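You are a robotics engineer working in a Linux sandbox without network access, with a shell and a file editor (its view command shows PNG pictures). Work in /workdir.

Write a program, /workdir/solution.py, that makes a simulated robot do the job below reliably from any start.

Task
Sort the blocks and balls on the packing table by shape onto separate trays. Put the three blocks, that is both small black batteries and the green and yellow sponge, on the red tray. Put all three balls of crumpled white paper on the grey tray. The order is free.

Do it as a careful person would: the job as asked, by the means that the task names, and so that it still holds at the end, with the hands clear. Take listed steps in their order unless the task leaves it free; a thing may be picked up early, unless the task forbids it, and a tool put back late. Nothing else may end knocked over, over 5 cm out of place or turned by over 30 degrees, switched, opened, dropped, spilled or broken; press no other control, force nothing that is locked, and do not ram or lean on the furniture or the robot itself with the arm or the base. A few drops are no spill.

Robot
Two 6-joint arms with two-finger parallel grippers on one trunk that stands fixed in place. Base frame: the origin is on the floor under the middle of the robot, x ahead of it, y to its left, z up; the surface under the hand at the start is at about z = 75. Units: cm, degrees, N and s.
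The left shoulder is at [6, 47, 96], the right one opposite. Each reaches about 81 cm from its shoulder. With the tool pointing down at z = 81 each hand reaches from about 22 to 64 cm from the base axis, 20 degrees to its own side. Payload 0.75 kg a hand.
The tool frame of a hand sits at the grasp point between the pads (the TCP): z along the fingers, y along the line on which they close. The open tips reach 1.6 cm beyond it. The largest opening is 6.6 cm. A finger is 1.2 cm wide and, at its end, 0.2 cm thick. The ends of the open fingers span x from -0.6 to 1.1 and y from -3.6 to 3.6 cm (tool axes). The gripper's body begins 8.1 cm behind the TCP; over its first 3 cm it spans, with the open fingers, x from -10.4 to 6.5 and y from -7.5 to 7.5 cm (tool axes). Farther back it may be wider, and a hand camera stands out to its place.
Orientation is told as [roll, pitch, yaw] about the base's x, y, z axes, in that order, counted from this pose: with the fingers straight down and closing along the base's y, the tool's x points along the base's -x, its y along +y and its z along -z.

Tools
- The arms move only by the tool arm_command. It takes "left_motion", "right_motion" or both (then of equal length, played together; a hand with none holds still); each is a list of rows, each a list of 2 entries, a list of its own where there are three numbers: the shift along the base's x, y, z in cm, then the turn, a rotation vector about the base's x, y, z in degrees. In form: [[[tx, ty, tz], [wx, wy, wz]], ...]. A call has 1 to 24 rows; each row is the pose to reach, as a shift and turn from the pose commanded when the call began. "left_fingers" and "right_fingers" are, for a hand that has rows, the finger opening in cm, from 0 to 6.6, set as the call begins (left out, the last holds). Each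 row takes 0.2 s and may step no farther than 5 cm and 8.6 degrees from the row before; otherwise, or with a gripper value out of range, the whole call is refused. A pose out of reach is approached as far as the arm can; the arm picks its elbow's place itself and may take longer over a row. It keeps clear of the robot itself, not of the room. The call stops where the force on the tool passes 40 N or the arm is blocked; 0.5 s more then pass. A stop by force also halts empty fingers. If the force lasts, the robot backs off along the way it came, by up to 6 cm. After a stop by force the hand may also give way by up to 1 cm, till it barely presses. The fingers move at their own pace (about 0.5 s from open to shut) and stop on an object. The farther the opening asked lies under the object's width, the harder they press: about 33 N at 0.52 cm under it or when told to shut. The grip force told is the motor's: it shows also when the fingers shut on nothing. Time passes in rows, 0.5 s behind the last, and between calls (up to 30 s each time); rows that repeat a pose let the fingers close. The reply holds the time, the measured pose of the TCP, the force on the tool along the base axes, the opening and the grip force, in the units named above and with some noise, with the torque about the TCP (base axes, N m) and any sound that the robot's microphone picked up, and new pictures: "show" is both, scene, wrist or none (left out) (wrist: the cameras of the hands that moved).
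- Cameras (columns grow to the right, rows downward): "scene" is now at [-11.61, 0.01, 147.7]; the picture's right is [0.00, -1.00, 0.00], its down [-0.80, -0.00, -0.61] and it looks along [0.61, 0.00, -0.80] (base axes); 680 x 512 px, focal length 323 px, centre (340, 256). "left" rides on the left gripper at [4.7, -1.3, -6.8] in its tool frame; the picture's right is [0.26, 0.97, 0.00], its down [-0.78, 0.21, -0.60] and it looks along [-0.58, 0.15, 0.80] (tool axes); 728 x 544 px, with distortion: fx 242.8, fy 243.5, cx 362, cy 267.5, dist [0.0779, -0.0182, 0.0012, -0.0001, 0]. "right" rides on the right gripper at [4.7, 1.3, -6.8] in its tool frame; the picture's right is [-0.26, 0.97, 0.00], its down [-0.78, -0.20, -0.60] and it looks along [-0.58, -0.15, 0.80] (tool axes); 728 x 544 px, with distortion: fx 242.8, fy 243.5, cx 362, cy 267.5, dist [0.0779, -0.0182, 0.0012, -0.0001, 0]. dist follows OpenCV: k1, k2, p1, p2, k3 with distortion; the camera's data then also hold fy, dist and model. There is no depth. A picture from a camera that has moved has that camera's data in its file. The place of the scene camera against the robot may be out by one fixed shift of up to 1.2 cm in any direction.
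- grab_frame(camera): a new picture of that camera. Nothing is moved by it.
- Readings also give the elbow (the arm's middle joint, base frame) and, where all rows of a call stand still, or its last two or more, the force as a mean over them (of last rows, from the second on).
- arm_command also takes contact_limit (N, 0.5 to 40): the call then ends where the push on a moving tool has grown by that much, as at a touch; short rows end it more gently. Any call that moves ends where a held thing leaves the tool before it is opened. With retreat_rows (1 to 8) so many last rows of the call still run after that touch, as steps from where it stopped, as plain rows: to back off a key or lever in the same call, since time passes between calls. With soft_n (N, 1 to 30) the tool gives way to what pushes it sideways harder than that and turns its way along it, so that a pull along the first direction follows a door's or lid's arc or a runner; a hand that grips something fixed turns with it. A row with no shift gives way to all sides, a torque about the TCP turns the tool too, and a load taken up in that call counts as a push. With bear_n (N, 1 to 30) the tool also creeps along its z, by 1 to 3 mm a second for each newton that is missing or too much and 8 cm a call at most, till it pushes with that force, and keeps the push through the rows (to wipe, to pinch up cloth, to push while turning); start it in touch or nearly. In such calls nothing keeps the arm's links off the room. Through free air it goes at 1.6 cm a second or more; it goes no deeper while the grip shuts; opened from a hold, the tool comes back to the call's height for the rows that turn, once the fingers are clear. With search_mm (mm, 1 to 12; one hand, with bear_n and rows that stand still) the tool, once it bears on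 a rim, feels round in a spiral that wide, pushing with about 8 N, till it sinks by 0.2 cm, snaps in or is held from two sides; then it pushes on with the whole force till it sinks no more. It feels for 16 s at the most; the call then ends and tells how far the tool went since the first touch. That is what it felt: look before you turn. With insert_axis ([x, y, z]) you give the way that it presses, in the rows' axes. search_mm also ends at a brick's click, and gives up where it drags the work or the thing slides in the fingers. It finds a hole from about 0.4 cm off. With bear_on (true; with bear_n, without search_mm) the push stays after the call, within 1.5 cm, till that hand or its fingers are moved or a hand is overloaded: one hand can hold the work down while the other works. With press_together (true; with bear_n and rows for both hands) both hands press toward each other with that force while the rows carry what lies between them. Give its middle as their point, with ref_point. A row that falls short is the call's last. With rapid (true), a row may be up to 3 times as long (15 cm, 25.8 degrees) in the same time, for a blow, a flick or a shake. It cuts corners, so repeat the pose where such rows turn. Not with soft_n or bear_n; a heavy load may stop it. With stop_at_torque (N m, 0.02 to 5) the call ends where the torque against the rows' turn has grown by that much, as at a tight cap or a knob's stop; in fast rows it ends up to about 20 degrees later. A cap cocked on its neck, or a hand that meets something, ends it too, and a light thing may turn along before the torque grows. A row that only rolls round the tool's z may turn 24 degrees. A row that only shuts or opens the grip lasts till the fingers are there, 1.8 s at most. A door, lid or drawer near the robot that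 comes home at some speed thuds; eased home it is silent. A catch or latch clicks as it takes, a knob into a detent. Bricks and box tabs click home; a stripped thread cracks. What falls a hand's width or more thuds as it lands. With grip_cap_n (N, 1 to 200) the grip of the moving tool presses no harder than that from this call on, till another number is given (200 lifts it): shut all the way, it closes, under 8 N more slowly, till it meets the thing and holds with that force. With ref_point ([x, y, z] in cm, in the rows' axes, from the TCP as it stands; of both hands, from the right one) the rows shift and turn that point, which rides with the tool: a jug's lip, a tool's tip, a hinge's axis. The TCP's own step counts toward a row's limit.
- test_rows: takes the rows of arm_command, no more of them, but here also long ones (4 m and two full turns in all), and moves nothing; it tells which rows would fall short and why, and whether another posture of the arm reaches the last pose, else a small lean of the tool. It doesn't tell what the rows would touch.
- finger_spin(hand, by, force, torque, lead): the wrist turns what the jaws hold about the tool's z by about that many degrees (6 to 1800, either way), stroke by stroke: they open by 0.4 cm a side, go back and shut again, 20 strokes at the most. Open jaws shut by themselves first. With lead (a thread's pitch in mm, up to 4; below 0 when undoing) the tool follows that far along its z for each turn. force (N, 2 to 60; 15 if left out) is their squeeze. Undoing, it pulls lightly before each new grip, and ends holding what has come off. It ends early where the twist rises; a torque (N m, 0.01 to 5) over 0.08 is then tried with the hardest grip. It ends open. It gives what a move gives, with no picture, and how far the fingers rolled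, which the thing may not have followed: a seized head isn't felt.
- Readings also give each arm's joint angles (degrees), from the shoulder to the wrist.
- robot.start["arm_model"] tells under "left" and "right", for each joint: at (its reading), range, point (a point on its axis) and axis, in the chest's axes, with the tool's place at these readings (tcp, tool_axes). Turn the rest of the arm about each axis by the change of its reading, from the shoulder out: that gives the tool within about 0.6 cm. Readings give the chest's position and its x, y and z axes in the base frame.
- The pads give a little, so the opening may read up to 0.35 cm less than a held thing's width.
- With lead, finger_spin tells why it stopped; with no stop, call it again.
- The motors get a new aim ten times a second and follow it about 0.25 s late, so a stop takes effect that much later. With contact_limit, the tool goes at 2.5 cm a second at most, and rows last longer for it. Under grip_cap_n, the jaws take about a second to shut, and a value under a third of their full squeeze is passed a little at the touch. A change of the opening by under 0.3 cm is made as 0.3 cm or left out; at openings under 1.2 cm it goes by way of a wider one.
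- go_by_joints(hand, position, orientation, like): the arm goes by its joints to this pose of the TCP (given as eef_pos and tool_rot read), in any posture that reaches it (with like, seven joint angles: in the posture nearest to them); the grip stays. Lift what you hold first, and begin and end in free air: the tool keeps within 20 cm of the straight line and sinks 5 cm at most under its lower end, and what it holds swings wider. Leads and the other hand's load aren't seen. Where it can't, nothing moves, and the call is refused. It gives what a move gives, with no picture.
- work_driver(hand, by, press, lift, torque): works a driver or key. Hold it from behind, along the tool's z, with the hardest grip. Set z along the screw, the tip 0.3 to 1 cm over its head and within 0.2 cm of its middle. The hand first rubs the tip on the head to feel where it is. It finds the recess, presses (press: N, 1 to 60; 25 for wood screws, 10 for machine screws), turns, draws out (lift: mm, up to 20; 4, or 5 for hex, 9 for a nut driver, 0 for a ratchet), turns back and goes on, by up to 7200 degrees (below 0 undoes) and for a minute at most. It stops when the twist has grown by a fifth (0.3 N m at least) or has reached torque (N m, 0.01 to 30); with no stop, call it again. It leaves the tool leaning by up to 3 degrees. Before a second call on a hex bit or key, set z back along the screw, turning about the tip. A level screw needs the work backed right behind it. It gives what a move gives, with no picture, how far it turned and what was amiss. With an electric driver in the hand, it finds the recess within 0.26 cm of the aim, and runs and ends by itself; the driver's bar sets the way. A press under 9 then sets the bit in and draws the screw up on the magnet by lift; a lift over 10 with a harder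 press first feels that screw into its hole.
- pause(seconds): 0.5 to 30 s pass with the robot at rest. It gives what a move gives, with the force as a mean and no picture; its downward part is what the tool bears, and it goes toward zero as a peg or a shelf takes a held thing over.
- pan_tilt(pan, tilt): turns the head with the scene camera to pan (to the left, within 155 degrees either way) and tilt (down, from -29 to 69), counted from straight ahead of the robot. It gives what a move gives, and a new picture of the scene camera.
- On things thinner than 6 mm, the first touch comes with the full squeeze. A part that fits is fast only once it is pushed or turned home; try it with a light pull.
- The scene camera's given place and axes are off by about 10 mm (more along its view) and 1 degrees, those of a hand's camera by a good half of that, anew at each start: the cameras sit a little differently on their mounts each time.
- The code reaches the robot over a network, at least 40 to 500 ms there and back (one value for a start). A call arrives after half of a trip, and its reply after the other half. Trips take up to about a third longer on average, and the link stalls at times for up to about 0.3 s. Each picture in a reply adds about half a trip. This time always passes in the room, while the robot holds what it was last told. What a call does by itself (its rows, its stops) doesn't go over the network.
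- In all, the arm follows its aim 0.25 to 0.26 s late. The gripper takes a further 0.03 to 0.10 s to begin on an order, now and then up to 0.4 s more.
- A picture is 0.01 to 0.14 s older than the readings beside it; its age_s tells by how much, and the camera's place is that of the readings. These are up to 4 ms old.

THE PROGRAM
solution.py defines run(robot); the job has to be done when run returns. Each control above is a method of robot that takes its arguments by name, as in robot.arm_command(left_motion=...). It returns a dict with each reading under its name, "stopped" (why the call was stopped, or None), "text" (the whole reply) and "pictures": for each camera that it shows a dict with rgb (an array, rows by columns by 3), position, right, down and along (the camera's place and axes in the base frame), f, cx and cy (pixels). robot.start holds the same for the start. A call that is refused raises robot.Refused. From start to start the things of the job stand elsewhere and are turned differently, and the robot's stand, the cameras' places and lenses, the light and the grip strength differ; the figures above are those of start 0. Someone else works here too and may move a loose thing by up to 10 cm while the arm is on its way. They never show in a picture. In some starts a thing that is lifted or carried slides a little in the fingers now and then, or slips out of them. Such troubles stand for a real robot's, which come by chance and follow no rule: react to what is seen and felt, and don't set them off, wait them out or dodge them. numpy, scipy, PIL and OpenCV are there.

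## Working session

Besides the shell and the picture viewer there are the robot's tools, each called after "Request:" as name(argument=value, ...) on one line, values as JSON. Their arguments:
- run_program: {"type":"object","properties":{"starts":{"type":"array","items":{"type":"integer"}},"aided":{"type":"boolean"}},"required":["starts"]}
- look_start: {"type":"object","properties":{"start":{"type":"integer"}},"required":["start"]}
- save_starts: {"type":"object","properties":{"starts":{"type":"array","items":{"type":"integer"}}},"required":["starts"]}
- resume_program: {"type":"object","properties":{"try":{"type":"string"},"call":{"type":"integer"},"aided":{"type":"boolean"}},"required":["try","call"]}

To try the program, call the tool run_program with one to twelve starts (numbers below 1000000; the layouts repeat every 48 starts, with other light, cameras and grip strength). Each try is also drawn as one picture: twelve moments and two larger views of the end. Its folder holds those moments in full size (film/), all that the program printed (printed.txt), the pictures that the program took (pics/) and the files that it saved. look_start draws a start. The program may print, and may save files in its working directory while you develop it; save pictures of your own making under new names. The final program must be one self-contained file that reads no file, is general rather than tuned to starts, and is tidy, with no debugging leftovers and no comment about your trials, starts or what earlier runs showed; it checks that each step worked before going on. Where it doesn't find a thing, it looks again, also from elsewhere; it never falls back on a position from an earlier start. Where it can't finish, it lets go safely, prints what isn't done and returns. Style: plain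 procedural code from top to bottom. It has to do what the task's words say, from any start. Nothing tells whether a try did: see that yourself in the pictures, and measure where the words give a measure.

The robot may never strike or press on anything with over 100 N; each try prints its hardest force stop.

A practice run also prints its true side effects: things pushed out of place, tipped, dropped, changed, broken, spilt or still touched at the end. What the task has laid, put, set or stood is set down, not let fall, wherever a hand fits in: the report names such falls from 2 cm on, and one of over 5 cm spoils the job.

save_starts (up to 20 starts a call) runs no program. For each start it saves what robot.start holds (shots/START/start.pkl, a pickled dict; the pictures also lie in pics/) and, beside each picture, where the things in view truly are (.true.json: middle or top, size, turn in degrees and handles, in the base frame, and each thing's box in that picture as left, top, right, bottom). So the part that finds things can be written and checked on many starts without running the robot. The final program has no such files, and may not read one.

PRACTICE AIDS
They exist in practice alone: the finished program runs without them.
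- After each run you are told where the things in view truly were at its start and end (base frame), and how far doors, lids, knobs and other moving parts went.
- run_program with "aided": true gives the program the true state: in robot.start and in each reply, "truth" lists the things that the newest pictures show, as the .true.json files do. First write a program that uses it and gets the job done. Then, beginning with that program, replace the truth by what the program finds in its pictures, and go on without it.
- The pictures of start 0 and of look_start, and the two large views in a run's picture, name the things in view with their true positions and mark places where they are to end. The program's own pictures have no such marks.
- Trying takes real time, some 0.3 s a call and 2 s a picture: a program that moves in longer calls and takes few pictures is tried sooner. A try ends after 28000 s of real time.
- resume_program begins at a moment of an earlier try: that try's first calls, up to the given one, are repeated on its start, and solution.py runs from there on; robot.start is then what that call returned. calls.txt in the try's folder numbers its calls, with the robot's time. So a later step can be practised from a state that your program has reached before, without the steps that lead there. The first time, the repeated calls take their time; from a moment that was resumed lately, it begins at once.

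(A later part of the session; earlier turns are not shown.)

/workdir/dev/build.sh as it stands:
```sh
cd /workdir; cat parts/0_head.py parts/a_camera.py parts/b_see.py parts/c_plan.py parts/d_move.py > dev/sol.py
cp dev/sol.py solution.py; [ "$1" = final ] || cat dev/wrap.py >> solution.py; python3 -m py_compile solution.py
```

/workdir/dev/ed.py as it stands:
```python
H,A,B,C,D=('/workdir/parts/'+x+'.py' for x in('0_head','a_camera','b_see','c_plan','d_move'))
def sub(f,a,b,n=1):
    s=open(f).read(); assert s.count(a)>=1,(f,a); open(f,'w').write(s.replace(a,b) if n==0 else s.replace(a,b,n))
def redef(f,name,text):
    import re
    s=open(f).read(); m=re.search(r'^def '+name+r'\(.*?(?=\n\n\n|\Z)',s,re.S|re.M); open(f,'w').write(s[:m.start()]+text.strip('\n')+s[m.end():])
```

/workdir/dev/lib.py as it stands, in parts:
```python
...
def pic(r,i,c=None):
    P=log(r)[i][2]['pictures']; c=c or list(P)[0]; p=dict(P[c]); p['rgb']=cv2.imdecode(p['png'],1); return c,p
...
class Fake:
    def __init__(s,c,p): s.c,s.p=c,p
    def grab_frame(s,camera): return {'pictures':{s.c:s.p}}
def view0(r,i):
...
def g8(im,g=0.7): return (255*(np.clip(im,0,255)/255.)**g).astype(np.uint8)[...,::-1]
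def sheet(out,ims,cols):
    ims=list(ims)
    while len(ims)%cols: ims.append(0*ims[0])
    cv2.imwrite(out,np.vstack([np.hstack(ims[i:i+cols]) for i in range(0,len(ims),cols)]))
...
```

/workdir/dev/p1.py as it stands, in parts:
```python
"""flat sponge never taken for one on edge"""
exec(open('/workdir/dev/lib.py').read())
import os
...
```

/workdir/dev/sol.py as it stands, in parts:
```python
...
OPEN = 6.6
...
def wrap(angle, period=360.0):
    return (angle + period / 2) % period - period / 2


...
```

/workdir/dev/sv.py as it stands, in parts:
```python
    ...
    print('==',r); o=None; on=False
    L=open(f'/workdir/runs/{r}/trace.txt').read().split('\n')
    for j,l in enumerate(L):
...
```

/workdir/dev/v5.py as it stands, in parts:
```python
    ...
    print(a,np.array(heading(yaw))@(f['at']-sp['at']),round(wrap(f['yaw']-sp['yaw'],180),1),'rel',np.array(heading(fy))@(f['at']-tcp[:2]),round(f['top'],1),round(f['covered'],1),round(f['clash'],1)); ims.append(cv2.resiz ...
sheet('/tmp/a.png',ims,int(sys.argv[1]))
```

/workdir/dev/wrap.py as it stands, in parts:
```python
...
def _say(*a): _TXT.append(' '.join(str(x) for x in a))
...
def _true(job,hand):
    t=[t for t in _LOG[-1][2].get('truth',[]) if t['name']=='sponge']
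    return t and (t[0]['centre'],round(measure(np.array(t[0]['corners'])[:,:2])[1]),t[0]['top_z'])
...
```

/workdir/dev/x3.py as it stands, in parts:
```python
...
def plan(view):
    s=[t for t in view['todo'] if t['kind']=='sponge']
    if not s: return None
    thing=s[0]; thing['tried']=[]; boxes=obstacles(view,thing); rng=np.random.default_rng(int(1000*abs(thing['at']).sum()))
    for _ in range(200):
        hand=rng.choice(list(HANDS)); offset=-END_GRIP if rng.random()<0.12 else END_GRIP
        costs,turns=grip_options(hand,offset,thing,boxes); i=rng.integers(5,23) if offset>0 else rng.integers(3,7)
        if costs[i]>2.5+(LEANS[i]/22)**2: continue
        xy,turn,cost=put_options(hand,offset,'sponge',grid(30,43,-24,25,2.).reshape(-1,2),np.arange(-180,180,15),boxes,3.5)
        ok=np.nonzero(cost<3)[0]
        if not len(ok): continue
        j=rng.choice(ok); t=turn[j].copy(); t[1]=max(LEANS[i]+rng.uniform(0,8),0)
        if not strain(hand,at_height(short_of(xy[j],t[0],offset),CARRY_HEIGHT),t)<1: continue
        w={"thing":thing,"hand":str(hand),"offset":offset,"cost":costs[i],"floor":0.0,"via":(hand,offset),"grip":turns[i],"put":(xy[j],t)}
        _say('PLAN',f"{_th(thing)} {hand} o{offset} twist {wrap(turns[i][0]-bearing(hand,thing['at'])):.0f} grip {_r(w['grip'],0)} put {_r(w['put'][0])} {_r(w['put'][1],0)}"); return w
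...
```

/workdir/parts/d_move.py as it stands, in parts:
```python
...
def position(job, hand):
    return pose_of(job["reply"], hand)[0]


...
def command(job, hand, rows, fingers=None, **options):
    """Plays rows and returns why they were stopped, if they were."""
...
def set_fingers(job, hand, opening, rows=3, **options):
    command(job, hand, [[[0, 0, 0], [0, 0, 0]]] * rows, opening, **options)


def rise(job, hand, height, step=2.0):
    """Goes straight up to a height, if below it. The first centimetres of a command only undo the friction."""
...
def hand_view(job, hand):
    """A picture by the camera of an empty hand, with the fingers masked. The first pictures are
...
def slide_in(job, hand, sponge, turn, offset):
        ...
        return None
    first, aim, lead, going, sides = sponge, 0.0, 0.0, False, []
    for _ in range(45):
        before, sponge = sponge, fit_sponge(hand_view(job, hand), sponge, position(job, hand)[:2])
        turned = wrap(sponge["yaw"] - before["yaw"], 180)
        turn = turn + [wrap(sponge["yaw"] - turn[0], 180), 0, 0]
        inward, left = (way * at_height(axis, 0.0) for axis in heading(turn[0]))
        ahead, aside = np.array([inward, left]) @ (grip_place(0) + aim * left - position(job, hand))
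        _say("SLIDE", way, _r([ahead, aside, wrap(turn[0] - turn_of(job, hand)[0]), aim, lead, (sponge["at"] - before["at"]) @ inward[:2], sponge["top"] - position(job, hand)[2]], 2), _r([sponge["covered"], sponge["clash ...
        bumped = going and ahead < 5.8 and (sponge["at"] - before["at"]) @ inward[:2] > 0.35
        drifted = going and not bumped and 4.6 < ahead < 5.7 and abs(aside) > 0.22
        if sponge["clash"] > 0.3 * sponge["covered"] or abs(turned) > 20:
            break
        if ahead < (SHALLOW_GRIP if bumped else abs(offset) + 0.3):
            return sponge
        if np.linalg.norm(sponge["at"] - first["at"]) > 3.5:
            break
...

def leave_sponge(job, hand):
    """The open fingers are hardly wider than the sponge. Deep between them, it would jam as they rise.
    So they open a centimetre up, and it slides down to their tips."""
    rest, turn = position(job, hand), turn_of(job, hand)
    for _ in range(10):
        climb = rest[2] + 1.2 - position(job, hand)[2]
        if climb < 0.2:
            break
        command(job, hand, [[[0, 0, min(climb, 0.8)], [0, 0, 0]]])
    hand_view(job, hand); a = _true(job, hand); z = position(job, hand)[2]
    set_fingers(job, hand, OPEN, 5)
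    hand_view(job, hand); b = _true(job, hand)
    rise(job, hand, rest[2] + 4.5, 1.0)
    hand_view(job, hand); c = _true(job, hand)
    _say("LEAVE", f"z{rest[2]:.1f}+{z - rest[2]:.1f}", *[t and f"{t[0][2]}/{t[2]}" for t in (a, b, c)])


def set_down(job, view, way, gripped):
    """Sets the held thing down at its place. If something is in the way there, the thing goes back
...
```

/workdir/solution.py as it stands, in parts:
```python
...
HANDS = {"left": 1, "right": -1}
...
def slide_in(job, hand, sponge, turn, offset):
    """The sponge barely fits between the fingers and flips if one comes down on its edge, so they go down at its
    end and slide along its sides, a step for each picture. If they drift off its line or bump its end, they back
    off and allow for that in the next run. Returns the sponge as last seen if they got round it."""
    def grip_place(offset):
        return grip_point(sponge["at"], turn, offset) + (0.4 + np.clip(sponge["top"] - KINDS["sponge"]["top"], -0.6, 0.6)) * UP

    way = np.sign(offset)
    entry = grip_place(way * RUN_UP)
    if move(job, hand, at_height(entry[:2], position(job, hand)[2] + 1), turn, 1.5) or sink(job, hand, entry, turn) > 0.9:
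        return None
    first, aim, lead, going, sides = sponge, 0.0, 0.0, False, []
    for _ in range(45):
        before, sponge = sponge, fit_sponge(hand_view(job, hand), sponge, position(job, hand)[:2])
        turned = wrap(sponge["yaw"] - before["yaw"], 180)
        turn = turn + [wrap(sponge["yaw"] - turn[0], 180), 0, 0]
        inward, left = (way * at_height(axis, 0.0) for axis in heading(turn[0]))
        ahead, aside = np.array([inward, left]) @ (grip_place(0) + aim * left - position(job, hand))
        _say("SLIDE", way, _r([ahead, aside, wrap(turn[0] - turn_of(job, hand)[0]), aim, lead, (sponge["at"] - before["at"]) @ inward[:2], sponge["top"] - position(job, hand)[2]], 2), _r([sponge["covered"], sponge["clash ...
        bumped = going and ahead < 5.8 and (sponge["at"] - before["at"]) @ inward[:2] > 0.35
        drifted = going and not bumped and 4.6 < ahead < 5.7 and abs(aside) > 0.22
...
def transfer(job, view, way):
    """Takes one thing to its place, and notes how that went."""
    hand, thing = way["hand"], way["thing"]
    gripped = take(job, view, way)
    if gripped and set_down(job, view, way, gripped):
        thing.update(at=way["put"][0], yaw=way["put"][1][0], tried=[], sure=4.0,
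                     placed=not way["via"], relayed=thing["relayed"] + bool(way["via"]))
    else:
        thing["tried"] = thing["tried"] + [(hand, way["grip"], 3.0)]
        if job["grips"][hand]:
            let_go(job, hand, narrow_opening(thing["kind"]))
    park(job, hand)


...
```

```bash
cd /workdir && python3 dev/sv.py 026_start30 026_start9 026_start2
```

```text
== 026_start30
#18 [43.88,-28.08]y40 right o2.4 twist 14 grip [40,10,0] n9 end2.5 aim+0.00 w4.39  z78.3+1.2 77.7/79.6 76.6/78.2 76.6/78.2
#75 [33.21,-18.3]y30 right o2.4 twist -17 grip [30,4,0] (3.4 +0.06 t+3 m0.4) (3.4 -0.10 t-3 m0.5) n23 end2.5 aim-0.05 w4.21  z78.4+1.0 77.5/79.5 76.6/78.2 76.6/78.2
#159 [30.27,-24.34]y54 right o-2.4 twist 11 grip [54,-4,0] (4.8 -0.02 t-2 m0.4) n13 end2.6 aim+0.19 w4.43  z78.5+1.2 77.7/79.6 76.6/78.2 76.6/78.2
#221 [30.98,-23.78]y60 right o-2.4 twist 17 grip [60,0,0] (5.0 -0.02 t-2 m0.5) (4.6 -0.05 t+2 m0.4) n18 end2.5 aim+0.16 w4.43  z78.4+1.2 77.6/79.6 76.6/78.2 76.6/78.2
#295 [29.34,-18.11]y45 right o-2.4 twist -6 grip [45,0,0] (4.3 -0.05 t-3 m0.5) (4.3 -0.01 t+2 m0.4) (4.2 -0.11 t+4 m0.4) n26 end2.3 aim+0.15 w4.39  z78.6+1.2 78.0/79.8 76.6/78.2 76.6/78.2
#386 [39.2,-14.47]y14 right o-2.4 twist -30 grip [14,2,0] (5.0 -0.02 t-2 m0.5) (5.5 -0.21 t+3 m0.4) (4.1 +0.02 t+3 m0.4) n23 end2.3 aim+0.09 w4.57  z78.5+1.1 77.6/79.6 76.6/78.2 76.6/78.2
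#471 [33.61,-21.95]y29 right o2.4 twist -13 grip [29,4,0] (3.4 +0.06 t+5 m0.7) (3.6 -0.06 t-4 m0.6) n24 end2.5 aim-0.09 w4.36  z78.2+1.3 77.6/79.5 76.6/78.2 79.5/81.5
#559 [34.21,-43.25]y34 right o-2.4 twist 26 grip [34,0,0] (4.3 -0.04 t-3 m0.4) (4.3 -0.05 t+3 m0.5) n21 end2.1 aim+0.18 w4.39  z78.7+1.1 78.0/79.8 76.6/78.2 76.6/78.2
#637 [29.13,-19.93]y57 right o-2.4 twist 7 grip [57,0,0] (4.8 -0.01 t-2 m0.4) n13 end2.4 aim+0.18 w4.43  z78.5+1.2 77.7/79.7 76.6/78.2 76.6/78.2
== 026_start9
#18 [25.72,-28.84]y-85 right o2.4 twist 53 grip [95,22,0] (4.6 +0.02 t+2 m0.5) (5.5 +0.24 t-0 m-0.1) n20 end2.6 aim-0.19 w4.42  z77.9+1.3 77.8/79.6 76.6/78.2 76.6/78.2
#95 [33.91,-18.67]y17 right o-2.4 twist 151 grip [197,-2,0] (4.3 -0.03 t-4 m0.6) (5.0 -0.28 t+6 m0.4) (3.9 +0.08 t+1 m0.4) (3.9 +0.00 t-3 m0.5) n35 end2.2 aim+0.11 w4.56  z78.4+1.1 77.8/79.6 76.6/78.2 76.6/78.2
#208 [33.47,-10.97]y60 right o2.4 twist 8 grip [60,2,0] n9 end2.8 aim+0.00 w4.19  z78.4+1.2 77.7/79.6 76.6/78.2 76.6/78.2
#264 [31.58,-16.74]y49 right o-2.4 twist -1 grip [49,-4,0] n8 end2.5 aim+0.00 w4.42  z78.7+1.1 78.0/79.8 76.6/78.2 76.6/78.2
#315 [29.68,-12.63]y30 right o-2.4 twist -26 grip [30,0,0] n9 end2.3 aim+0.00 w4.23  z78.6+1.2 77.8/79.7 76.6/78.2 76.6/78.2
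#369 [31.61,-22.5]y64 right o-2.4 twist 20 grip [64,0,0] (3.9 -0.03 t-2 m0.5) (4.4 +0.05 t+4 m0.6) n22 end2.3 aim+0.08 w4.37  z78.6+1.3 77.8/79.9 76.6/78.2 76.6/78.2
#450 [31.95,-18.7]y33 right o-2.4 twist -14 grip [33,-2,0] (4.1 -0.01 t-1 m0.4) (5.6 -0.22 t+0 m0.1) (4.7 +0.22 t+0 m0.2) (4.9 -0.01 t+2 m0.4) (4.2 -0.01 t+3 m0.3) n33 end2.5 aim+0.05 w4.42  z78.7+1.2 78.0/79.8 76.6/78.2 76.6/78.2
#555 [35.58,-22.23]y78 right o2.4 twist 38 grip [78,10,0] (3.4 +0.04 t+4 m0.5) (4.8 +0.25 t-1 m0.1) (3.8 -0.06 t-3 m0.6) n29 end2.5 aim-0.07 w4.39  z78.4+1.2 78.0/79.8 76.6/78.2 76.6/78.2
#653 [31.84,-20.49]y32 right o-2.4 twist -14 grip [32,0,0] n8 end3.2 aim+0.00 w4.04  z78.8+1.1 78.0/79.8 76.6/78.2 76.6/78.2
== 026_start2
#19 [26.46,-31.26]y-79 right o2.4 twist 64 grip [101,12,0] n9 end3.0 aim+0.00 w4.0  z78.3+1.2 77.9/79.7 76.6/78.2 76.6/78.2
#71 [35.3,-23.99]y55 right o-2.4 twist 17 grip [55,-2,0] (4.8 +0.02 t-2 m0.4) n14 end2.7 aim+0.15 w4.4  z78.7+1.1 77.9/79.7 76.6/78.2 76.6/78.2
#135 [35.43,-22.53]y35 right o-2.4 twist -4 grip [35,0,0] (4.5 -0.09 t-2 m0.5) n14 end2.6 aim+0.26 w4.41  z78.6+1.2 77.6/79.5 76.6/78.2 76.6/78.2
#199 [35.86,-8.29]y74 right o2.4 twist 22 grip [74,12,0] n9 end2.7 aim+0.00 w4.4  z78.1+1.3 77.8/79.6 76.6/78.2 76.6/78.2
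#256 [34.81,-5.44]y-77 left o2.4 twist -16 grip [-77,8,0] TAKE!n1
#272 [36.68,-5.39]y-60 left o2.4 twist -0 grip [-60,2,0] n9 end2.6 aim+0.00 w4.16  z78.7+1.1 77.7/79.7 76.6/78.2 76.6/78.2
#334 [35.5,-1.43]y87 right o2.4 twist 30 grip [87,8,0] n9 end2.7 aim+0.00 w4.21  z78.5+1.1 78.0/79.7 76.6/78.2 78.8/81.2
#388 [33.55,-39.06]y-0 right o-2.4 twist -16 grip [-0,-4,0] (5.1 +0.01 t-2 m0.5) (3.3 +0.02 t-3 m0.4) (4.0 +0.04 t+2 m0.4) n29 end2.4 aim+0.19 w4.4  z78.5+1.1 77.7/79.5 76.6/78.2 76.6/78.2
#484 [33.64,-24.59]y18 right o-2.4 twist -21 grip [18,0,0] (4.6 -0.09 t-2 m0.5) n15 end2.1 aim+0.26 w4.2  z78.6+1.1 77.6/79.6 76.6/78.2 76.6/78.2
```

```bash
cd /workdir && python3 - <<'E'
exec(open('/workdir/dev/lib.py').read())
ims=[]
for r,key in (('026_start30','79.5/81.5'),('026_start2','78.8/81.2')):
    L=open(f'/workdir/runs/{r}/trace.txt').read().split('\n')
    j=[j for j,l in enumerate(L) if l.startswith('LEAVE') and key in l][0]
    print('\n'.join(l[:150] for l in L[j-14:j+4]))
    g=[int(x.split()[0][1:]) for x in L[j-8:j] if 'grab_frame' in x][-3:]
    for i in g:
        im=g8(pic(r,i)[1]['rgb'],0.5)[120:420,170:570].copy(); cv2.putText(im,f'{r}:{i}',(5,15),0,.5,(255,255,255)); ims.append(im)
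sheet('/tmp/a.png',ims,3)
E
```

```text
  #541 r 3 [0.0, -0.0, -1.0]  -> [31.88, -25.32, 80.57] [30.0, 6.0, -0.0] F [3.0, 1.0, 8.0] w 3.89 5.0  
  #542 r 3 [-0.1, 0.0, -1.0]  -> [31.81, -25.2, 79.52] [30.0, 6.0, 0.0] F [2.0, 2.0, 7.0] w 3.89 4.6  
  #543 r 3 [-0.0, -0.1, -1.0]  -> [31.77, -25.18, 78.57] [30.0, 6.0, 0.0] F [2.0, 1.0, 7.0] w 3.89 5.6  
  #544 r 1 [0.0, -0.1, -0.4]  -> [31.81, -25.24, 78.21] [30.0, 6.0, 0.0] F [-0.0, 2.0, 9.0] w 3.92 5.5  
SINK 0.02
  #545 r 1 [0.0, 0.0, 0.8]  -> [31.57, -25.45, 78.15] [30.0, 5.0, -0.0] F [4.0, 5.0, -5.0] w 3.92 5.4  
  #546 r 1 [0.0, 0.0, 0.8]  -> [31.31, -25.72, 78.47] [30.0, 4.0, -0.0] F [5.0, 5.0, -10.0] w 3.89 5.2  
  #547 r 1 [0.0, 0.0, 0.8]  -> [31.19, -25.85, 79.11] [30.0, 3.0, -0.0] F [1.0, 2.0, -11.0] w 3.89 4.6  
  #548 r 1 [0.0, 0.0, 0.3]  -> [31.18, -25.86, 79.47] [30.0, 3.0, -0.0] F [1.0, 2.0, -10.0] w 3.89 4.9  
  #549 grab_frame {'camera': 'right'}
  #550 r 5 [0.0, 0.0, 0.0] {'right_fingers': 6.6} -> [31.26, -25.88, 79.49] [30.0, 4.0, -0.0] F [6.0, 3.0, -9.0] w 6.59 0.1  
  #551 grab_frame {'camera': 'right'}
  #552 r 4 [0.0, 0.0, 3.2]  -> [31.2, -25.88, 82.64] [30.0, 3.0, -0.0] F [0.0, 1.0, -12.0] w 6.59 0.0  
  #553 grab_frame {'camera': 'right'}
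LEAVE z78.2+1.3 77.6/79.5 76.6/78.2 79.5/81.5
  #554 r 3 [0.0, 0.0, 0.0] {'right_fingers': 6.6} -> [31.23, -25.84, 82.75] [30.0, 3.0, -0.0] F [0.0, 1.0, -9.0] w 6.59 0.1  
  #555 r 4 [0.0, 0.0, 3.2]  -> [31.28, -25.78, 85.79] [30.0, 3.0, -0.0] F [-1.0, 0.0, -11.0] w 6.59 0.1  
SET_DOWN True
  #370 r 3 [-0.3, -0.1, -1.0]  -> [34.72, -26.34, 82.34] [60.0, 16.0, -0.0] F [3.0, 1.0, 6.0] w 4.05 4.8  
  #371 r 3 [-0.0, 0.0, -1.0]  -> [34.7, -26.35, 81.32] [60.0, 16.0, 0.0] F [3.0, 1.0, 6.0] w 4.05 4.6  
  #372 r 3 [-0.0, 0.1, -1.0]  -> [34.66, -26.24, 80.38] [60.0, 16.0, 0.0] F [4.0, 2.0, 6.0] w 4.05 4.9  
  #373 r 3 [0.0, -0.1, -1.0]  -> [34.65, -26.21, 79.31] [60.0, 16.0, -0.0] F [4.0, 2.0, 6.0] w 4.05 4.5  
  #374 r 2 [0.0, -0.1, -0.9]  -> [34.63, -26.21, 78.47] [60.0, 16.0, -0.0] F [3.0, 3.0, 7.0] w 4.05 4.4  
SINK 0.08
  #375 r 1 [0.0, 0.0, 0.8]  -> [34.39, -26.45, 78.36] [60.0, 15.0, 0.0] F [5.0, 4.0, -7.0] w 4.05 5.0  
  #376 r 1 [0.0, 0.0, 0.8]  -> [34.25, -26.54, 78.94] [60.0, 15.0, 1.0] F [4.0, 4.0, -10.0] w 4.05 4.9  
  #377 r 1 [0.0, 0.0, 0.7]  -> [34.18, -26.58, 79.58] [60.0, 15.0, 1.0] F [4.0, 4.0, -9.0] w 4.05 5.3  
  #378 grab_frame {'camera': 'right'}
  #379 r 5 [0.0, 0.0, 0.0] {'right_fingers': 6.6} -> [34.18, -26.56, 79.69] [60.0, 15.0, 1.0] F [6.0, 4.0, -8.0] w 6.59 0.1  
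  #380 grab_frame {'camera': 'right'}
  #381 r 4 [0.0, 0.0, 3.3]  -> [34.01, -26.68, 82.55] [60.0, 14.0, 1.0] F [-3.0, -1.0, -11.0] w 6.59 0.1  
  #382 grab_frame {'camera': 'right'}
LEAVE z78.5+1.1 78.0/79.7 76.6/78.2 78.8/81.2
  #383 r 3 [0.0, 0.0, 0.0] {'right_fingers': 6.6} -> [34.08, -26.68, 82.63] [60.0, 14.0, 1.0] F [-2.0, -1.0, -10.0] w 6.59 0.1  
  #384 r 4 [0.0, 0.0, 3.4]  -> [33.98, -26.75, 86.0] [60.0, 14.0, 1.0] F [-2.0, -1.0, -11.0] w 6.59 0.1  
SET_DOWN True
```

View /tmp/a.png

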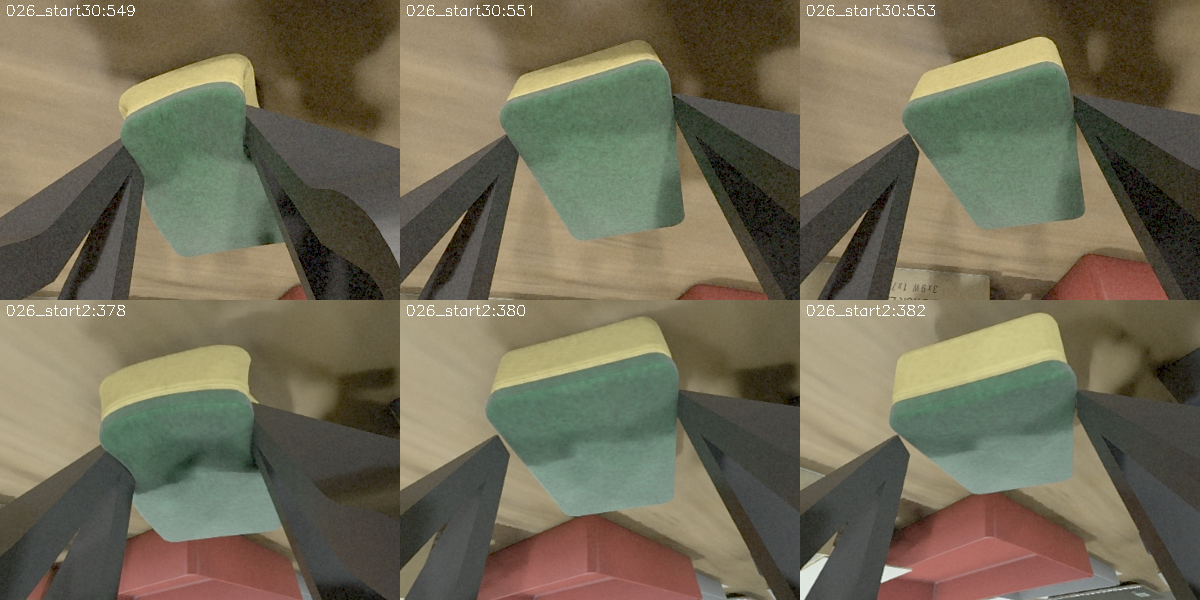

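```bash
cd /workdir && python3 - <<'E'
exec(open('/workdir/dev/ed.py').read())
redef(D,'leave_sponge','''
def leave_sponge(job, hand):
    """The open fingers are hardly wider than the sponge, so it would jam between them as they rise. They open
    a centimetre up, which lets it slide down to their tips, and once more a little higher in case it clings."""
    rest = position(job, hand)[2]
    for height, openings in ((1.3, [OPEN]), (2.7, [OPEN - 0.8, OPEN])):
        for _ in range(10):
            climb = rest + height - position(job, hand)[2]
            if climb < 0.2:
                break
            command(job, hand, [[[0, 0, min(climb, 0.8)], [0, 0, 0]]])
        hand_view(job, hand); a = _true(job, hand); z = position(job, hand)[2]
        for opening in openings:
            set_fingers(job, hand, opening)
        hand_view(job, hand); b = _true(job, hand)
        _say("LEAVE", f"+{z - rest:.1f}", *[t and f"{t[0][2]}/{t[2]}".replace("76.6/78.2", "-") for t in (a, b)])
    rise(job, hand, rest + 5, 1.0); hand_view(job, hand); _say("LEAVE", _true(job, hand)[2])
''')
E
sed -n '/#256 /,/#272 /p' runs/026_start2/trace.txt | cut -c1-190 | head -30
```

```text
  #256 l 14 [0.8, -53.5, -12.9] {'left_fingers': 6.6} -> [33.99, -0.82, 90.72] [-77.0, 8.0, -0.0] F [-12.0, 21.0, -3.0] w 6.59 0.1  
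  #257 l 2 [-0.1, -0.7, -2.3] {'left_fingers': 6.6} -> [33.86, -1.72, 88.68] [-78.0, 8.0, -0.0] F [-5.0, 9.0, 2.0] w 6.59 0.1  
  #258 grab_frame {'camera': 'left'}
FIT_MOUNT [0.4, -0.67, -0.96, -0.39, -0.28, 0.63]
SIGHT sponge[34.86, -5.5]y-83 s4.0 v1.00 c53/6
  #259 l 5 [0.6, -0.5, -7.4] {'left_fingers': 6.6} -> [34.28, -2.55, 81.68] [-84.0, 13.0, 0.0] F [2.0, -5.0, 6.0] w 6.59 0.1  
  #260 l 1 [0.2, 0.4, -0.4]  -> [34.42, -2.17, 81.08] [-84.0, 12.0, -0.0] F [-3.0, 5.0, 3.0] w 6.59 0.1  
  #261 grab_frame {'camera': 'left'}
FIT_MOUNT [0.39, -0.5, -0.95, -0.07, -0.3, 0.45]
SIGHT sponge[34.94, -5.55]y-84 s4.0 v1.00 c57/6
HOME_IN ([34.96, -5.55], [-84.0, 12.0, 0.0])
  #262 l 4 [-0.4, 4.7, 1.0]  -> [33.74, 3.0, 80.03] [-83.0, 10.0, -1.0] F [13.0, -18.0, -6.0] w 6.59 0.1  
  #263 l 3 [0.3, -0.5, -1.0]  -> [34.17, 2.52, 79.83] [-84.0, 12.0, 0.0] F [9.0, -13.0, -2.0] w 6.59 0.1  
  #264 l 3 [-0.1, 0.0, -1.0]  -> [34.21, 2.44, 79.8] [-83.0, 13.0, 1.0] F [-6.0, 10.0, 1.0] w 6.59 0.1  
  #265 l 3 [-0.2, 0.1, -1.0]  -> [34.06, 2.42, 79.02] [-83.0, 13.0, 0.0] F [-7.0, 9.0, 4.0] w 6.59 0.1  
  #266 l 2 [-0.0, 0.1, -0.5]  -> [33.98, 2.68, 78.29] [-84.0, 12.0, -0.0] F [-8.0, 14.0, 4.0] w 6.59 0.1  
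SINK -0.2
  #267 grab_frame {'camera': 'left'}
SLIDE 1.0 [8.37, -1.48, 21.38, 0.0, 0.0, 0.75, 0.51] [20.2, 2.8] ([37.0, -5.2, 76.6], -60, 78.2)
  #268 l 5 [-1.4, 2.7, 0.0]  -> [32.36, 5.33, 77.03] [-84.0, 11.0, -1.0] F [10.0, -18.0, -6.0] w 6.59 0.1  
TAKE None
  #269 l 6 [0.0, 0.0, 11.0]  -> [32.32, 5.57, 87.28] [-84.0, 10.0, -1.0] F [-1.0, 2.0, -9.0] w 6.59 0.2  
  #270 l 13 [0.7, 46.4, 15.7] {'left_fingers': 6.6} -> [33.22, 51.01, 104.93] [-0.0, 2.0, 1.0] F [-10.0, -1.0, -8.0] w 6.59 0.2  
  #271 grab_frame {'camera': 'scene'}
SURVEY ({'red': [59.4, -4.5, 1.5], 'grey': [57.5, 17.4, 1.2]}, 9, 'todo', ['sponge[36.68, -5.39]y-60 s4.0 v0.99 c74/6', 'ball[24.74, -3.81]y8 s4.0 v0.99 c21/5', 'battery[25.45, -16.01]y-82 s
PLAN sponge[36.68, -5.39]y-60 s4.0 v0.99 c74/6 left o2.4 twist -0 grip [-60.0, 2.0, 0.0] put [36.0, -2.0] [-90.0, 9.0, 0.0]
  #272 l 14 [2.0, -54.0, -13.4] {'left_fingers': 6.6} -> [35.57, -2.22, 91.33] [-59.0, 2.0, 0.0] F [-17.0, 30.0, -5.0] w 6.59 0.1  
```

```bash
cd /workdir && python3 - <<'E'
exec(open('/workdir/dev/ed.py').read())
sub(D,'position(job, hand)[2] + 1), turn, 1.5) or sink','position(job, hand)[2] + 2.5), turn, 1.5) or sink')
sub(D,'''    first, aim, lead, going, sides = sponge, 0.0, 0.0, False, []
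''','''    first, lead, going, sides = sponge, 0.0, False, []
    aim = HANDS[hand] * (0.06 if way > 0 else -0.15)  # The camera looks from one side.
''')
sub(D,'''placed=not way["via"], relayed''','''placed=not way["via"] and thing["kind"] != "sponge", relayed''')
E
sed -i 's/offset=-END_GRIP if rng.random()<0.12/offset=-END_GRIP if rng.random()<0.02/' dev/x3.py
sh dev/build.sh && cat dev/x3.py >> solution.py
```

```text
(no output)
```

Request:
run_program(starts=[60,53,75], aided=true)

```text
start 60: the program ran to its end; ended at 386 s after 347 calls; force stops 0; side effects: none; picture: runs/027_start60/film.png
truly, at the start (base frame, cm): printer battery middle [24.3, -12.1, 76.5], turned 49.0 degrees; red tray top [55.0, -5.0, 75.3], turned -90.0 degrees; printer battery middle [27.3, 12.4, 76.5], turned 71.0 degrees; sponge middle [27.5, -28.2, 76.6]; crumpled wrapper middle [33.9, 25.1, 76.8], turned 67.0 degrees; grey tray top [53.0, 16.5, 75.4], turned -90.0 degrees; paper ball middle [29.7, 3.0, 77.2], turned 8.0 degrees; paper ball middle [28.1, 33.5, 77.2], turned -40.0 degrees; green pass sticker middle [45.0, 30.1, 75.1], turned -90.0 degrees; green pass sticker middle [50.0, 30.5, 75.1], turned -80.0 degrees; sticker sheet middle [50.0, 30.5, 75.0], turned -86.0 degrees; green pass sticker middle [55.0, 30.8, 75.1], turned -70.0 degrees; parcel scale tare button middle [43.8, 44.0, 76.9], slid to -0.0 (shut 0.0, open 0.2); grey tray middle [53.0, 16.5, 76.5], turned -90.0 degrees; marker pen middle [66.0, 32.0, 75.9], turned -70.0 degrees; parcel scale middle [54.5, 51.5, 75.9], turned -90.0 degrees
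truly, at the end (base frame, cm): printer battery middle [24.3, -12.1, 76.5], turned 49.0 degrees; red tray top [55.0, -5.0, 75.3], turned -90.0 degrees; printer battery middle [27.3, 12.4, 76.5], turned 71.0 degrees; sponge middle [29.3, -22.2, 76.6]; crumpled wrapper middle [33.9, 25.1, 76.8], turned 67.0 degrees; grey tray top [53.0, 16.5, 75.4], turned -90.0 degrees; paper ball middle [29.7, 3.0, 77.2], turned 8.0 degrees; paper ball middle [28.1, 33.5, 77.2], turned -40.0 degrees; parcel scale tare button middle [43.8, 44.0, 76.9], slid to -0.0 (shut 0.0, open 0.2); mailer box right flap middle [56.7, -47.4, 82.6], turned to 152.0 degrees (shut 0.0, open 180.0); parcel scale middle [54.5, 51.5, 75.9], turned -90.0 degrees; long wrapped lamp middle [56.8, -41.2, 77.4], turned -88.0 degrees; green pass sticker middle [45.0, 30.1, 75.1], turned -90.0 degrees; long wrapped lamp middle [56.1, -36.5, 77.4], turned -88.0 degrees; short wrapped lamp middle [54.3, -32.3, 77.4], turned -88.0 degrees; blue bin middle [59.9, -68.2, 81.5], turned -96.0 degrees
truly, parts that move: parcel scale tare button slides from 0 (shut) to 2 (open) mm: -0 at the start, -0 to -0 on the way, -0 at the end; mailer box left flap turns from 0 (shut) to 180 (open) degrees: 180.1 at the start, 180.1 to 180.1 on the way, 180.1 at the end; mailer box right flap turns from 0 (shut) to 180 (open) degrees: 152 at the start, 152 to 152 on the way, 152 at the end
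Not done: the red tray lacks 3 of its 3 things; the grey tray lacks 3 of its 3 things

start 53: the program ran to its end; ended at 268 s after 208 calls; force stops 0; side effects: none; picture: runs/027_start53/film.png
truly, at the start (base frame, cm): printer battery middle [28.1, -17.7, 76.5], turned 13.0 degrees; red tray top [64.3, -6.7, 75.3], turned -93.0 degrees; printer battery middle [27.6, 5.6, 76.5], turned -33.0 degrees; sponge middle [35.9, -31.1, 76.6]; crumpled wrapper middle [23.9, 20.1, 77.0], turned -66.0 degrees; grey tray top [58.0, 16.5, 75.4], turned -90.0 degrees; paper ball middle [38.4, -3.9, 77.2], turned -89.0 degrees; paper ball middle [40.3, 25.8, 77.2], turned 162.0 degrees; green pass sticker middle [50.0, 30.1, 75.1], turned -90.0 degrees; green pass sticker middle [55.0, 30.5, 75.1], turned -80.0 degrees; sticker sheet middle [55.0, 30.5, 75.0], turned -86.0 degrees; grey tray middle [58.0, 16.5, 76.5], turned -90.0 degrees; mailer box left flap middle [60.7, -20.4, 80.8], turned to 180.1 degrees (shut 0.0, open 180.0); green pass sticker middle [60.0, 30.8, 75.1], turned -70.0 degrees; long wrapped lamp middle [60.6, -27.3, 77.4], turned -89.0 degrees; red tray middle [64.3, -6.7, 77.5], turned -93.0 degrees
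truly, at the end (base frame, cm): printer battery middle [28.1, -17.7, 76.5], turned 13.0 degrees; red tray top [64.3, -6.7, 75.3], turned -93.0 degrees; printer battery middle [27.6, 5.6, 76.5], turned -33.0 degrees; sponge middle [39.7, -21.8, 76.6]; crumpled wrapper middle [23.9, 20.1, 77.0], turned -66.0 degrees; grey tray top [58.0, 16.5, 75.4], turned -90.0 degrees; paper ball middle [38.4, -3.9, 77.2], turned -89.0 degrees; paper ball middle [40.3, 25.8, 77.2], turned 162.0 degrees; mailer box right flap middle [61.7, -47.4, 82.6], turned to 152.0 degrees (shut 0.0, open 180.0); parcel scale middle [59.5, 51.5, 75.9], turned -90.0 degrees; green pass sticker middle [50.0, 30.1, 75.1], turned -90.0 degrees; long wrapped lamp middle [61.8, -41.1, 77.4], turned -88.0 degrees; long wrapped lamp middle [61.1, -36.5, 77.4], turned -88.0 degrees; short wrapped lamp middle [59.3, -32.3, 77.4], turned -88.0 degrees; green pass sticker middle [55.0, 30.5, 75.1], turned -80.0 degrees; sticker sheet middle [55.0, 30.5, 75.0], turned -86.0 degrees
truly, parts that move: mailer box left flap turns from 0 (shut) to 180 (open) degrees: 180.1 at the start, 180.1 to 180.1 on the way, 180.1 at the end; mailer box right flap turns from 0 (shut) to 180 (open) degrees: 152 at the start, 152 to 152 on the way, 152 at the end; parcel scale tare button slides from 0 (shut) to 2 (open) mm: -0 at the start, -0 to -0 on the way, -0 at the end
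Not done: the red tray lacks 3 of its 3 things; the grey tray lacks 3 of its 3 things

start 75: the program ran to its end; ended at 130 s after 109 calls; force stops 0; side effects: none; picture: runs/027_start75/film.png
truly, at the start (base frame, cm): printer battery middle [28.5, -21.8, 76.5], turned -13.0 degrees; red tray top [65.0, -10.0, 75.3], turned -90.0 degrees; printer battery middle [46.5, 7.2, 76.5], turned 162.0 degrees; sponge middle [40.4, -32.0, 76.6]; crumpled wrapper middle [33.3, 13.1, 77.0], turned -87.0 degrees; grey tray top [63.0, 11.5, 75.4], turned -90.0 degrees; paper ball middle [39.1, -1.2, 77.2], turned 172.0 degrees; paper ball middle [31.5, 31.8, 77.2], turned 43.0 degrees; green pass sticker middle [55.0, 25.1, 75.1], turned -90.0 degrees; mailer box left flap middle [65.7, -25.4, 80.8], turned to 180.1 degrees (shut 0.0, open 180.0); green pass sticker middle [60.0, 25.5, 75.1], turned -80.0 degrees; sticker sheet middle [60.0, 25.5, 75.0], turned -86.0 degrees; grey tray middle [63.0, 11.5, 76.5], turned -90.0 degrees; red tray middle [65.0, -10.0, 77.5], turned -90.0 degrees; long wrapped lamp middle [65.6, -32.3, 77.4], turned -89.0 degrees; short wrapped lamp middle [64.3, -37.3, 77.4], turned -88.0 degrees
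truly, at the end (base frame, cm): printer battery middle [28.5, -21.8, 76.5], turned -13.0 degrees; red tray top [65.0, -10.0, 75.3], turned -90.0 degrees; printer battery middle [46.5, 7.2, 76.5], turned 162.0 degrees; sponge middle [39.3, -20.6, 76.6]; crumpled wrapper middle [33.3, 13.1, 77.0], turned -87.0 degrees; grey tray top [63.0, 11.5, 75.4], turned -90.0 degrees; paper ball middle [39.1, -1.2, 77.2], turned 172.0 degrees; paper ball middle [31.5, 31.8, 77.2], turned 43.0 degrees; mailer box right flap middle [66.7, -52.4, 82.6], turned to 152.0 degrees (shut 0.0, open 180.0); parcel scale middle [64.5, 46.5, 75.9], turned -90.0 degrees; long wrapped lamp middle [66.8, -46.2, 77.4], turned -88.0 degrees; short wrapped lamp middle [64.3, -37.3, 77.4], turned -88.0 degrees; long wrapped lamp middle [66.1, -41.5, 77.4], turned -88.0 degrees; mailer box middle [65.9, -39.2, 78.0], turned -88.0 degrees
truly, parts that move: mailer box left flap turns from 0 (shut) to 180 (open) degrees: 180.1 at the start, 180.1 to 180.1 on the way, 180.1 at the end; mailer box right flap turns from 0 (shut) to 180 (open) degrees: 152 at the start, 152 to 152 on the way, 152 at the end
Not done: the red tray lacks 3 of its 3 things; the grey tray lacks 3 of its 3 things
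```

```bash
cd /workdir && python3 dev/sv.py $(cd runs; ls -d 027*)
```

```text
== 027_start53
#18 [35.05,-29.97]y-22 right o2.4 twist -52 grip [-22,10,0] n10 end2.2 aim-0.06 w4.62  +1.4 78.0/79.7 -  +2.7 - -  78.2
#83 [36.63,-23.24]y43 right o2.4 twist 5 grip [43,0,0] n9 end2.9 aim-0.06 w4.2  +1.3 77.7/79.7 -  +2.8 77.3/79.6 -  78.2
#146 [38.15,-23.59]y60 right o2.4 twist 24 grip [60,34,0] n10 end2.4 aim-0.06 w4.58  +1.2 78.4/80.3 -  +2.6 - -  78.2
== 027_start60
#17 [25.83,-28.87]y51 right o-2.4 twist 8 grip [51,0,0] n9 end2.4 aim+0.15 w4.01  +1.2 77.9/79.8 -  +2.7 - -  78.2
#78 [32,-24.05]y56 right o2.4 twist 15 grip [56,8,0] n10 end2.5 aim-0.06 w4.19  +1.2 78.0/79.7 -  +2.6 77.2/79.3 -  78.2
#141 [27.22,-22.79]y14 right o-2.4 twist -35 grip [14,0,0] (4.3 -0.03 t-3 m0.4) (5.4 -0.13 t+1 m0.4) n19 end2.3 aim+0.35 w3.83  +1.3 77.9/80.0 -  +2.7 - -  78.2
#223 [28.64,-20.23]y30 right o-2.4 twist -19 grip [30,-2,0] n8 end2.7 aim+0.15 w4.09  +1.3 78.0/80.0 -  +2.6 - -  78.2
#283 [32.42,-24.64]y13 right o2.4 twist -27 grip [13,2,0] n10 end2.5 aim-0.06 w4.28  +1.1 77.5/79.5 -  +2.5 - -  78.2
== 027_start75
#18 [40.39,-31.89]y16 right o2.4 twist -8 grip [16,6,0] (3.6 +0.06 t+3 m0.5) (3.5 -0.10 t-3 m0.5) n23 end2.9 aim-0.11 w3.98  +1.2 77.7/79.6 -  +2.6 - -  78.2
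```

```bash
cd /workdir && python3 - <<'E'
exec(open('/workdir/dev/ed.py').read())
redef(D,'leave_sponge','''
def leave_sponge(job, hand):
    """The open fingers are hardly wider than the sponge, so it would jam between them as they rise. They open
    a centimetre up, which lets it slide down to their tips, and once more a little higher in case it clings."""
    rest = position(job, hand)[2]
    for height, openings in ((1.15, [OPEN]), (2.6, [OPEN - 0.8, OPEN])):
        for _ in range(10):
            climb = rest + height - position(job, hand)[2]
            if climb < 0.2:
                break
            command(job, hand, [[[0, 0, min(climb, 0.8)], [0, 0, 0]]])
        for opening in openings:
            set_fingers(job, hand, opening)
''')
# the slide log moves to the dev wrapper
s=open(D).read(); import re
line=[l for l in s.split('\n') if '_say("SLIDE"' in l][0]
open(D,'w').write(s.replace(line+'\n',''))
open('/workdir/dev/slide_line.txt','w').write(line+'\n')
open('/workdir/dev/build.sh','w').write('''cd /workdir; cat parts/0_head.py parts/a_camera.py parts/b_see.py parts/c_plan.py parts/d_move.py > dev/sol.py
if [ "$1" = final ]; then cp dev/sol.py solution.py; else sed '/ahead, aside = np.array/r dev/slide_line.txt' dev/sol.py > solution.py; cat dev/wrap.py >> solution.py; fi; python3 -m py_compile solution.py
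''')
E
sh dev/build.sh; grep -c _say dev/sol.py; cat dev/ev.py
```

```text
0
"""per-transfer summary: plan, what moved"""
exec(open('/workdir/dev/lib.py').read())
import re
def state(r,i):
    S={}
    for t in log(r)[i][2].get('truth',[]):
        if t['name'] in KN: S.setdefault(t['name'],[]).append(np.array(t['centre']))
        elif t['name'] in('red tray','grey tray') and 'top' in t: S[t['name']]=[np.array(t['top'])]
    return S
for r in sys.argv[1:]:
    L=open(f'runs/{r}/trace.txt').read().split('\n'); print('==',r); prev=None; o=[]; fz=0
    for j,l in enumerate(L):
        w=l.split(' ')[0]
        if w=='PLAN': o.append(re.sub(r' s[\d.]+ v\S+ c\S+|\.0\b|via=None |cost ','',l[5:]).replace(', ',','))
        elif w in('SINK',): o.append('s'+l.split()[1])
        elif w in('HOME_IN','TAKE','SET_DOWN','CARRY','SIGHT') and l.split()[1] in('None','False'): o.append(w+'!')
        elif w=='SEARCH': o.append('SEARCH')
        elif l.startswith('  #') and re.search(r' w [\d.]+ [-\d.]+ +\S',l): o.append('STOP'+l.split()[0]+re.split(r' w [\d.]+ [-\d.]+ +',l)[1][:60])
        if l.startswith('  #') and 'grip_cap' in l: o.append('w'+l.split(' w ')[1].split()[0]+'>'+L[j+1].split(' w ')[-1].split()[0])
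        if w=='SURVEY':
            i=int(L[j-1].split()[0][1:]); S=state(r,i)
            if prev:
                for n,ps in S.items():
                    for p in ps:
                        if n in prev and min(np.linalg.norm(p-q) for q in prev[n])>0.35: o.append(f"{n.split()[-1 if 'tray' not in n else 0]}>{','.join(f'{v:.1f}' for v in p)}")
            if o: print(i,*o)
            o=[]; prev=S
```

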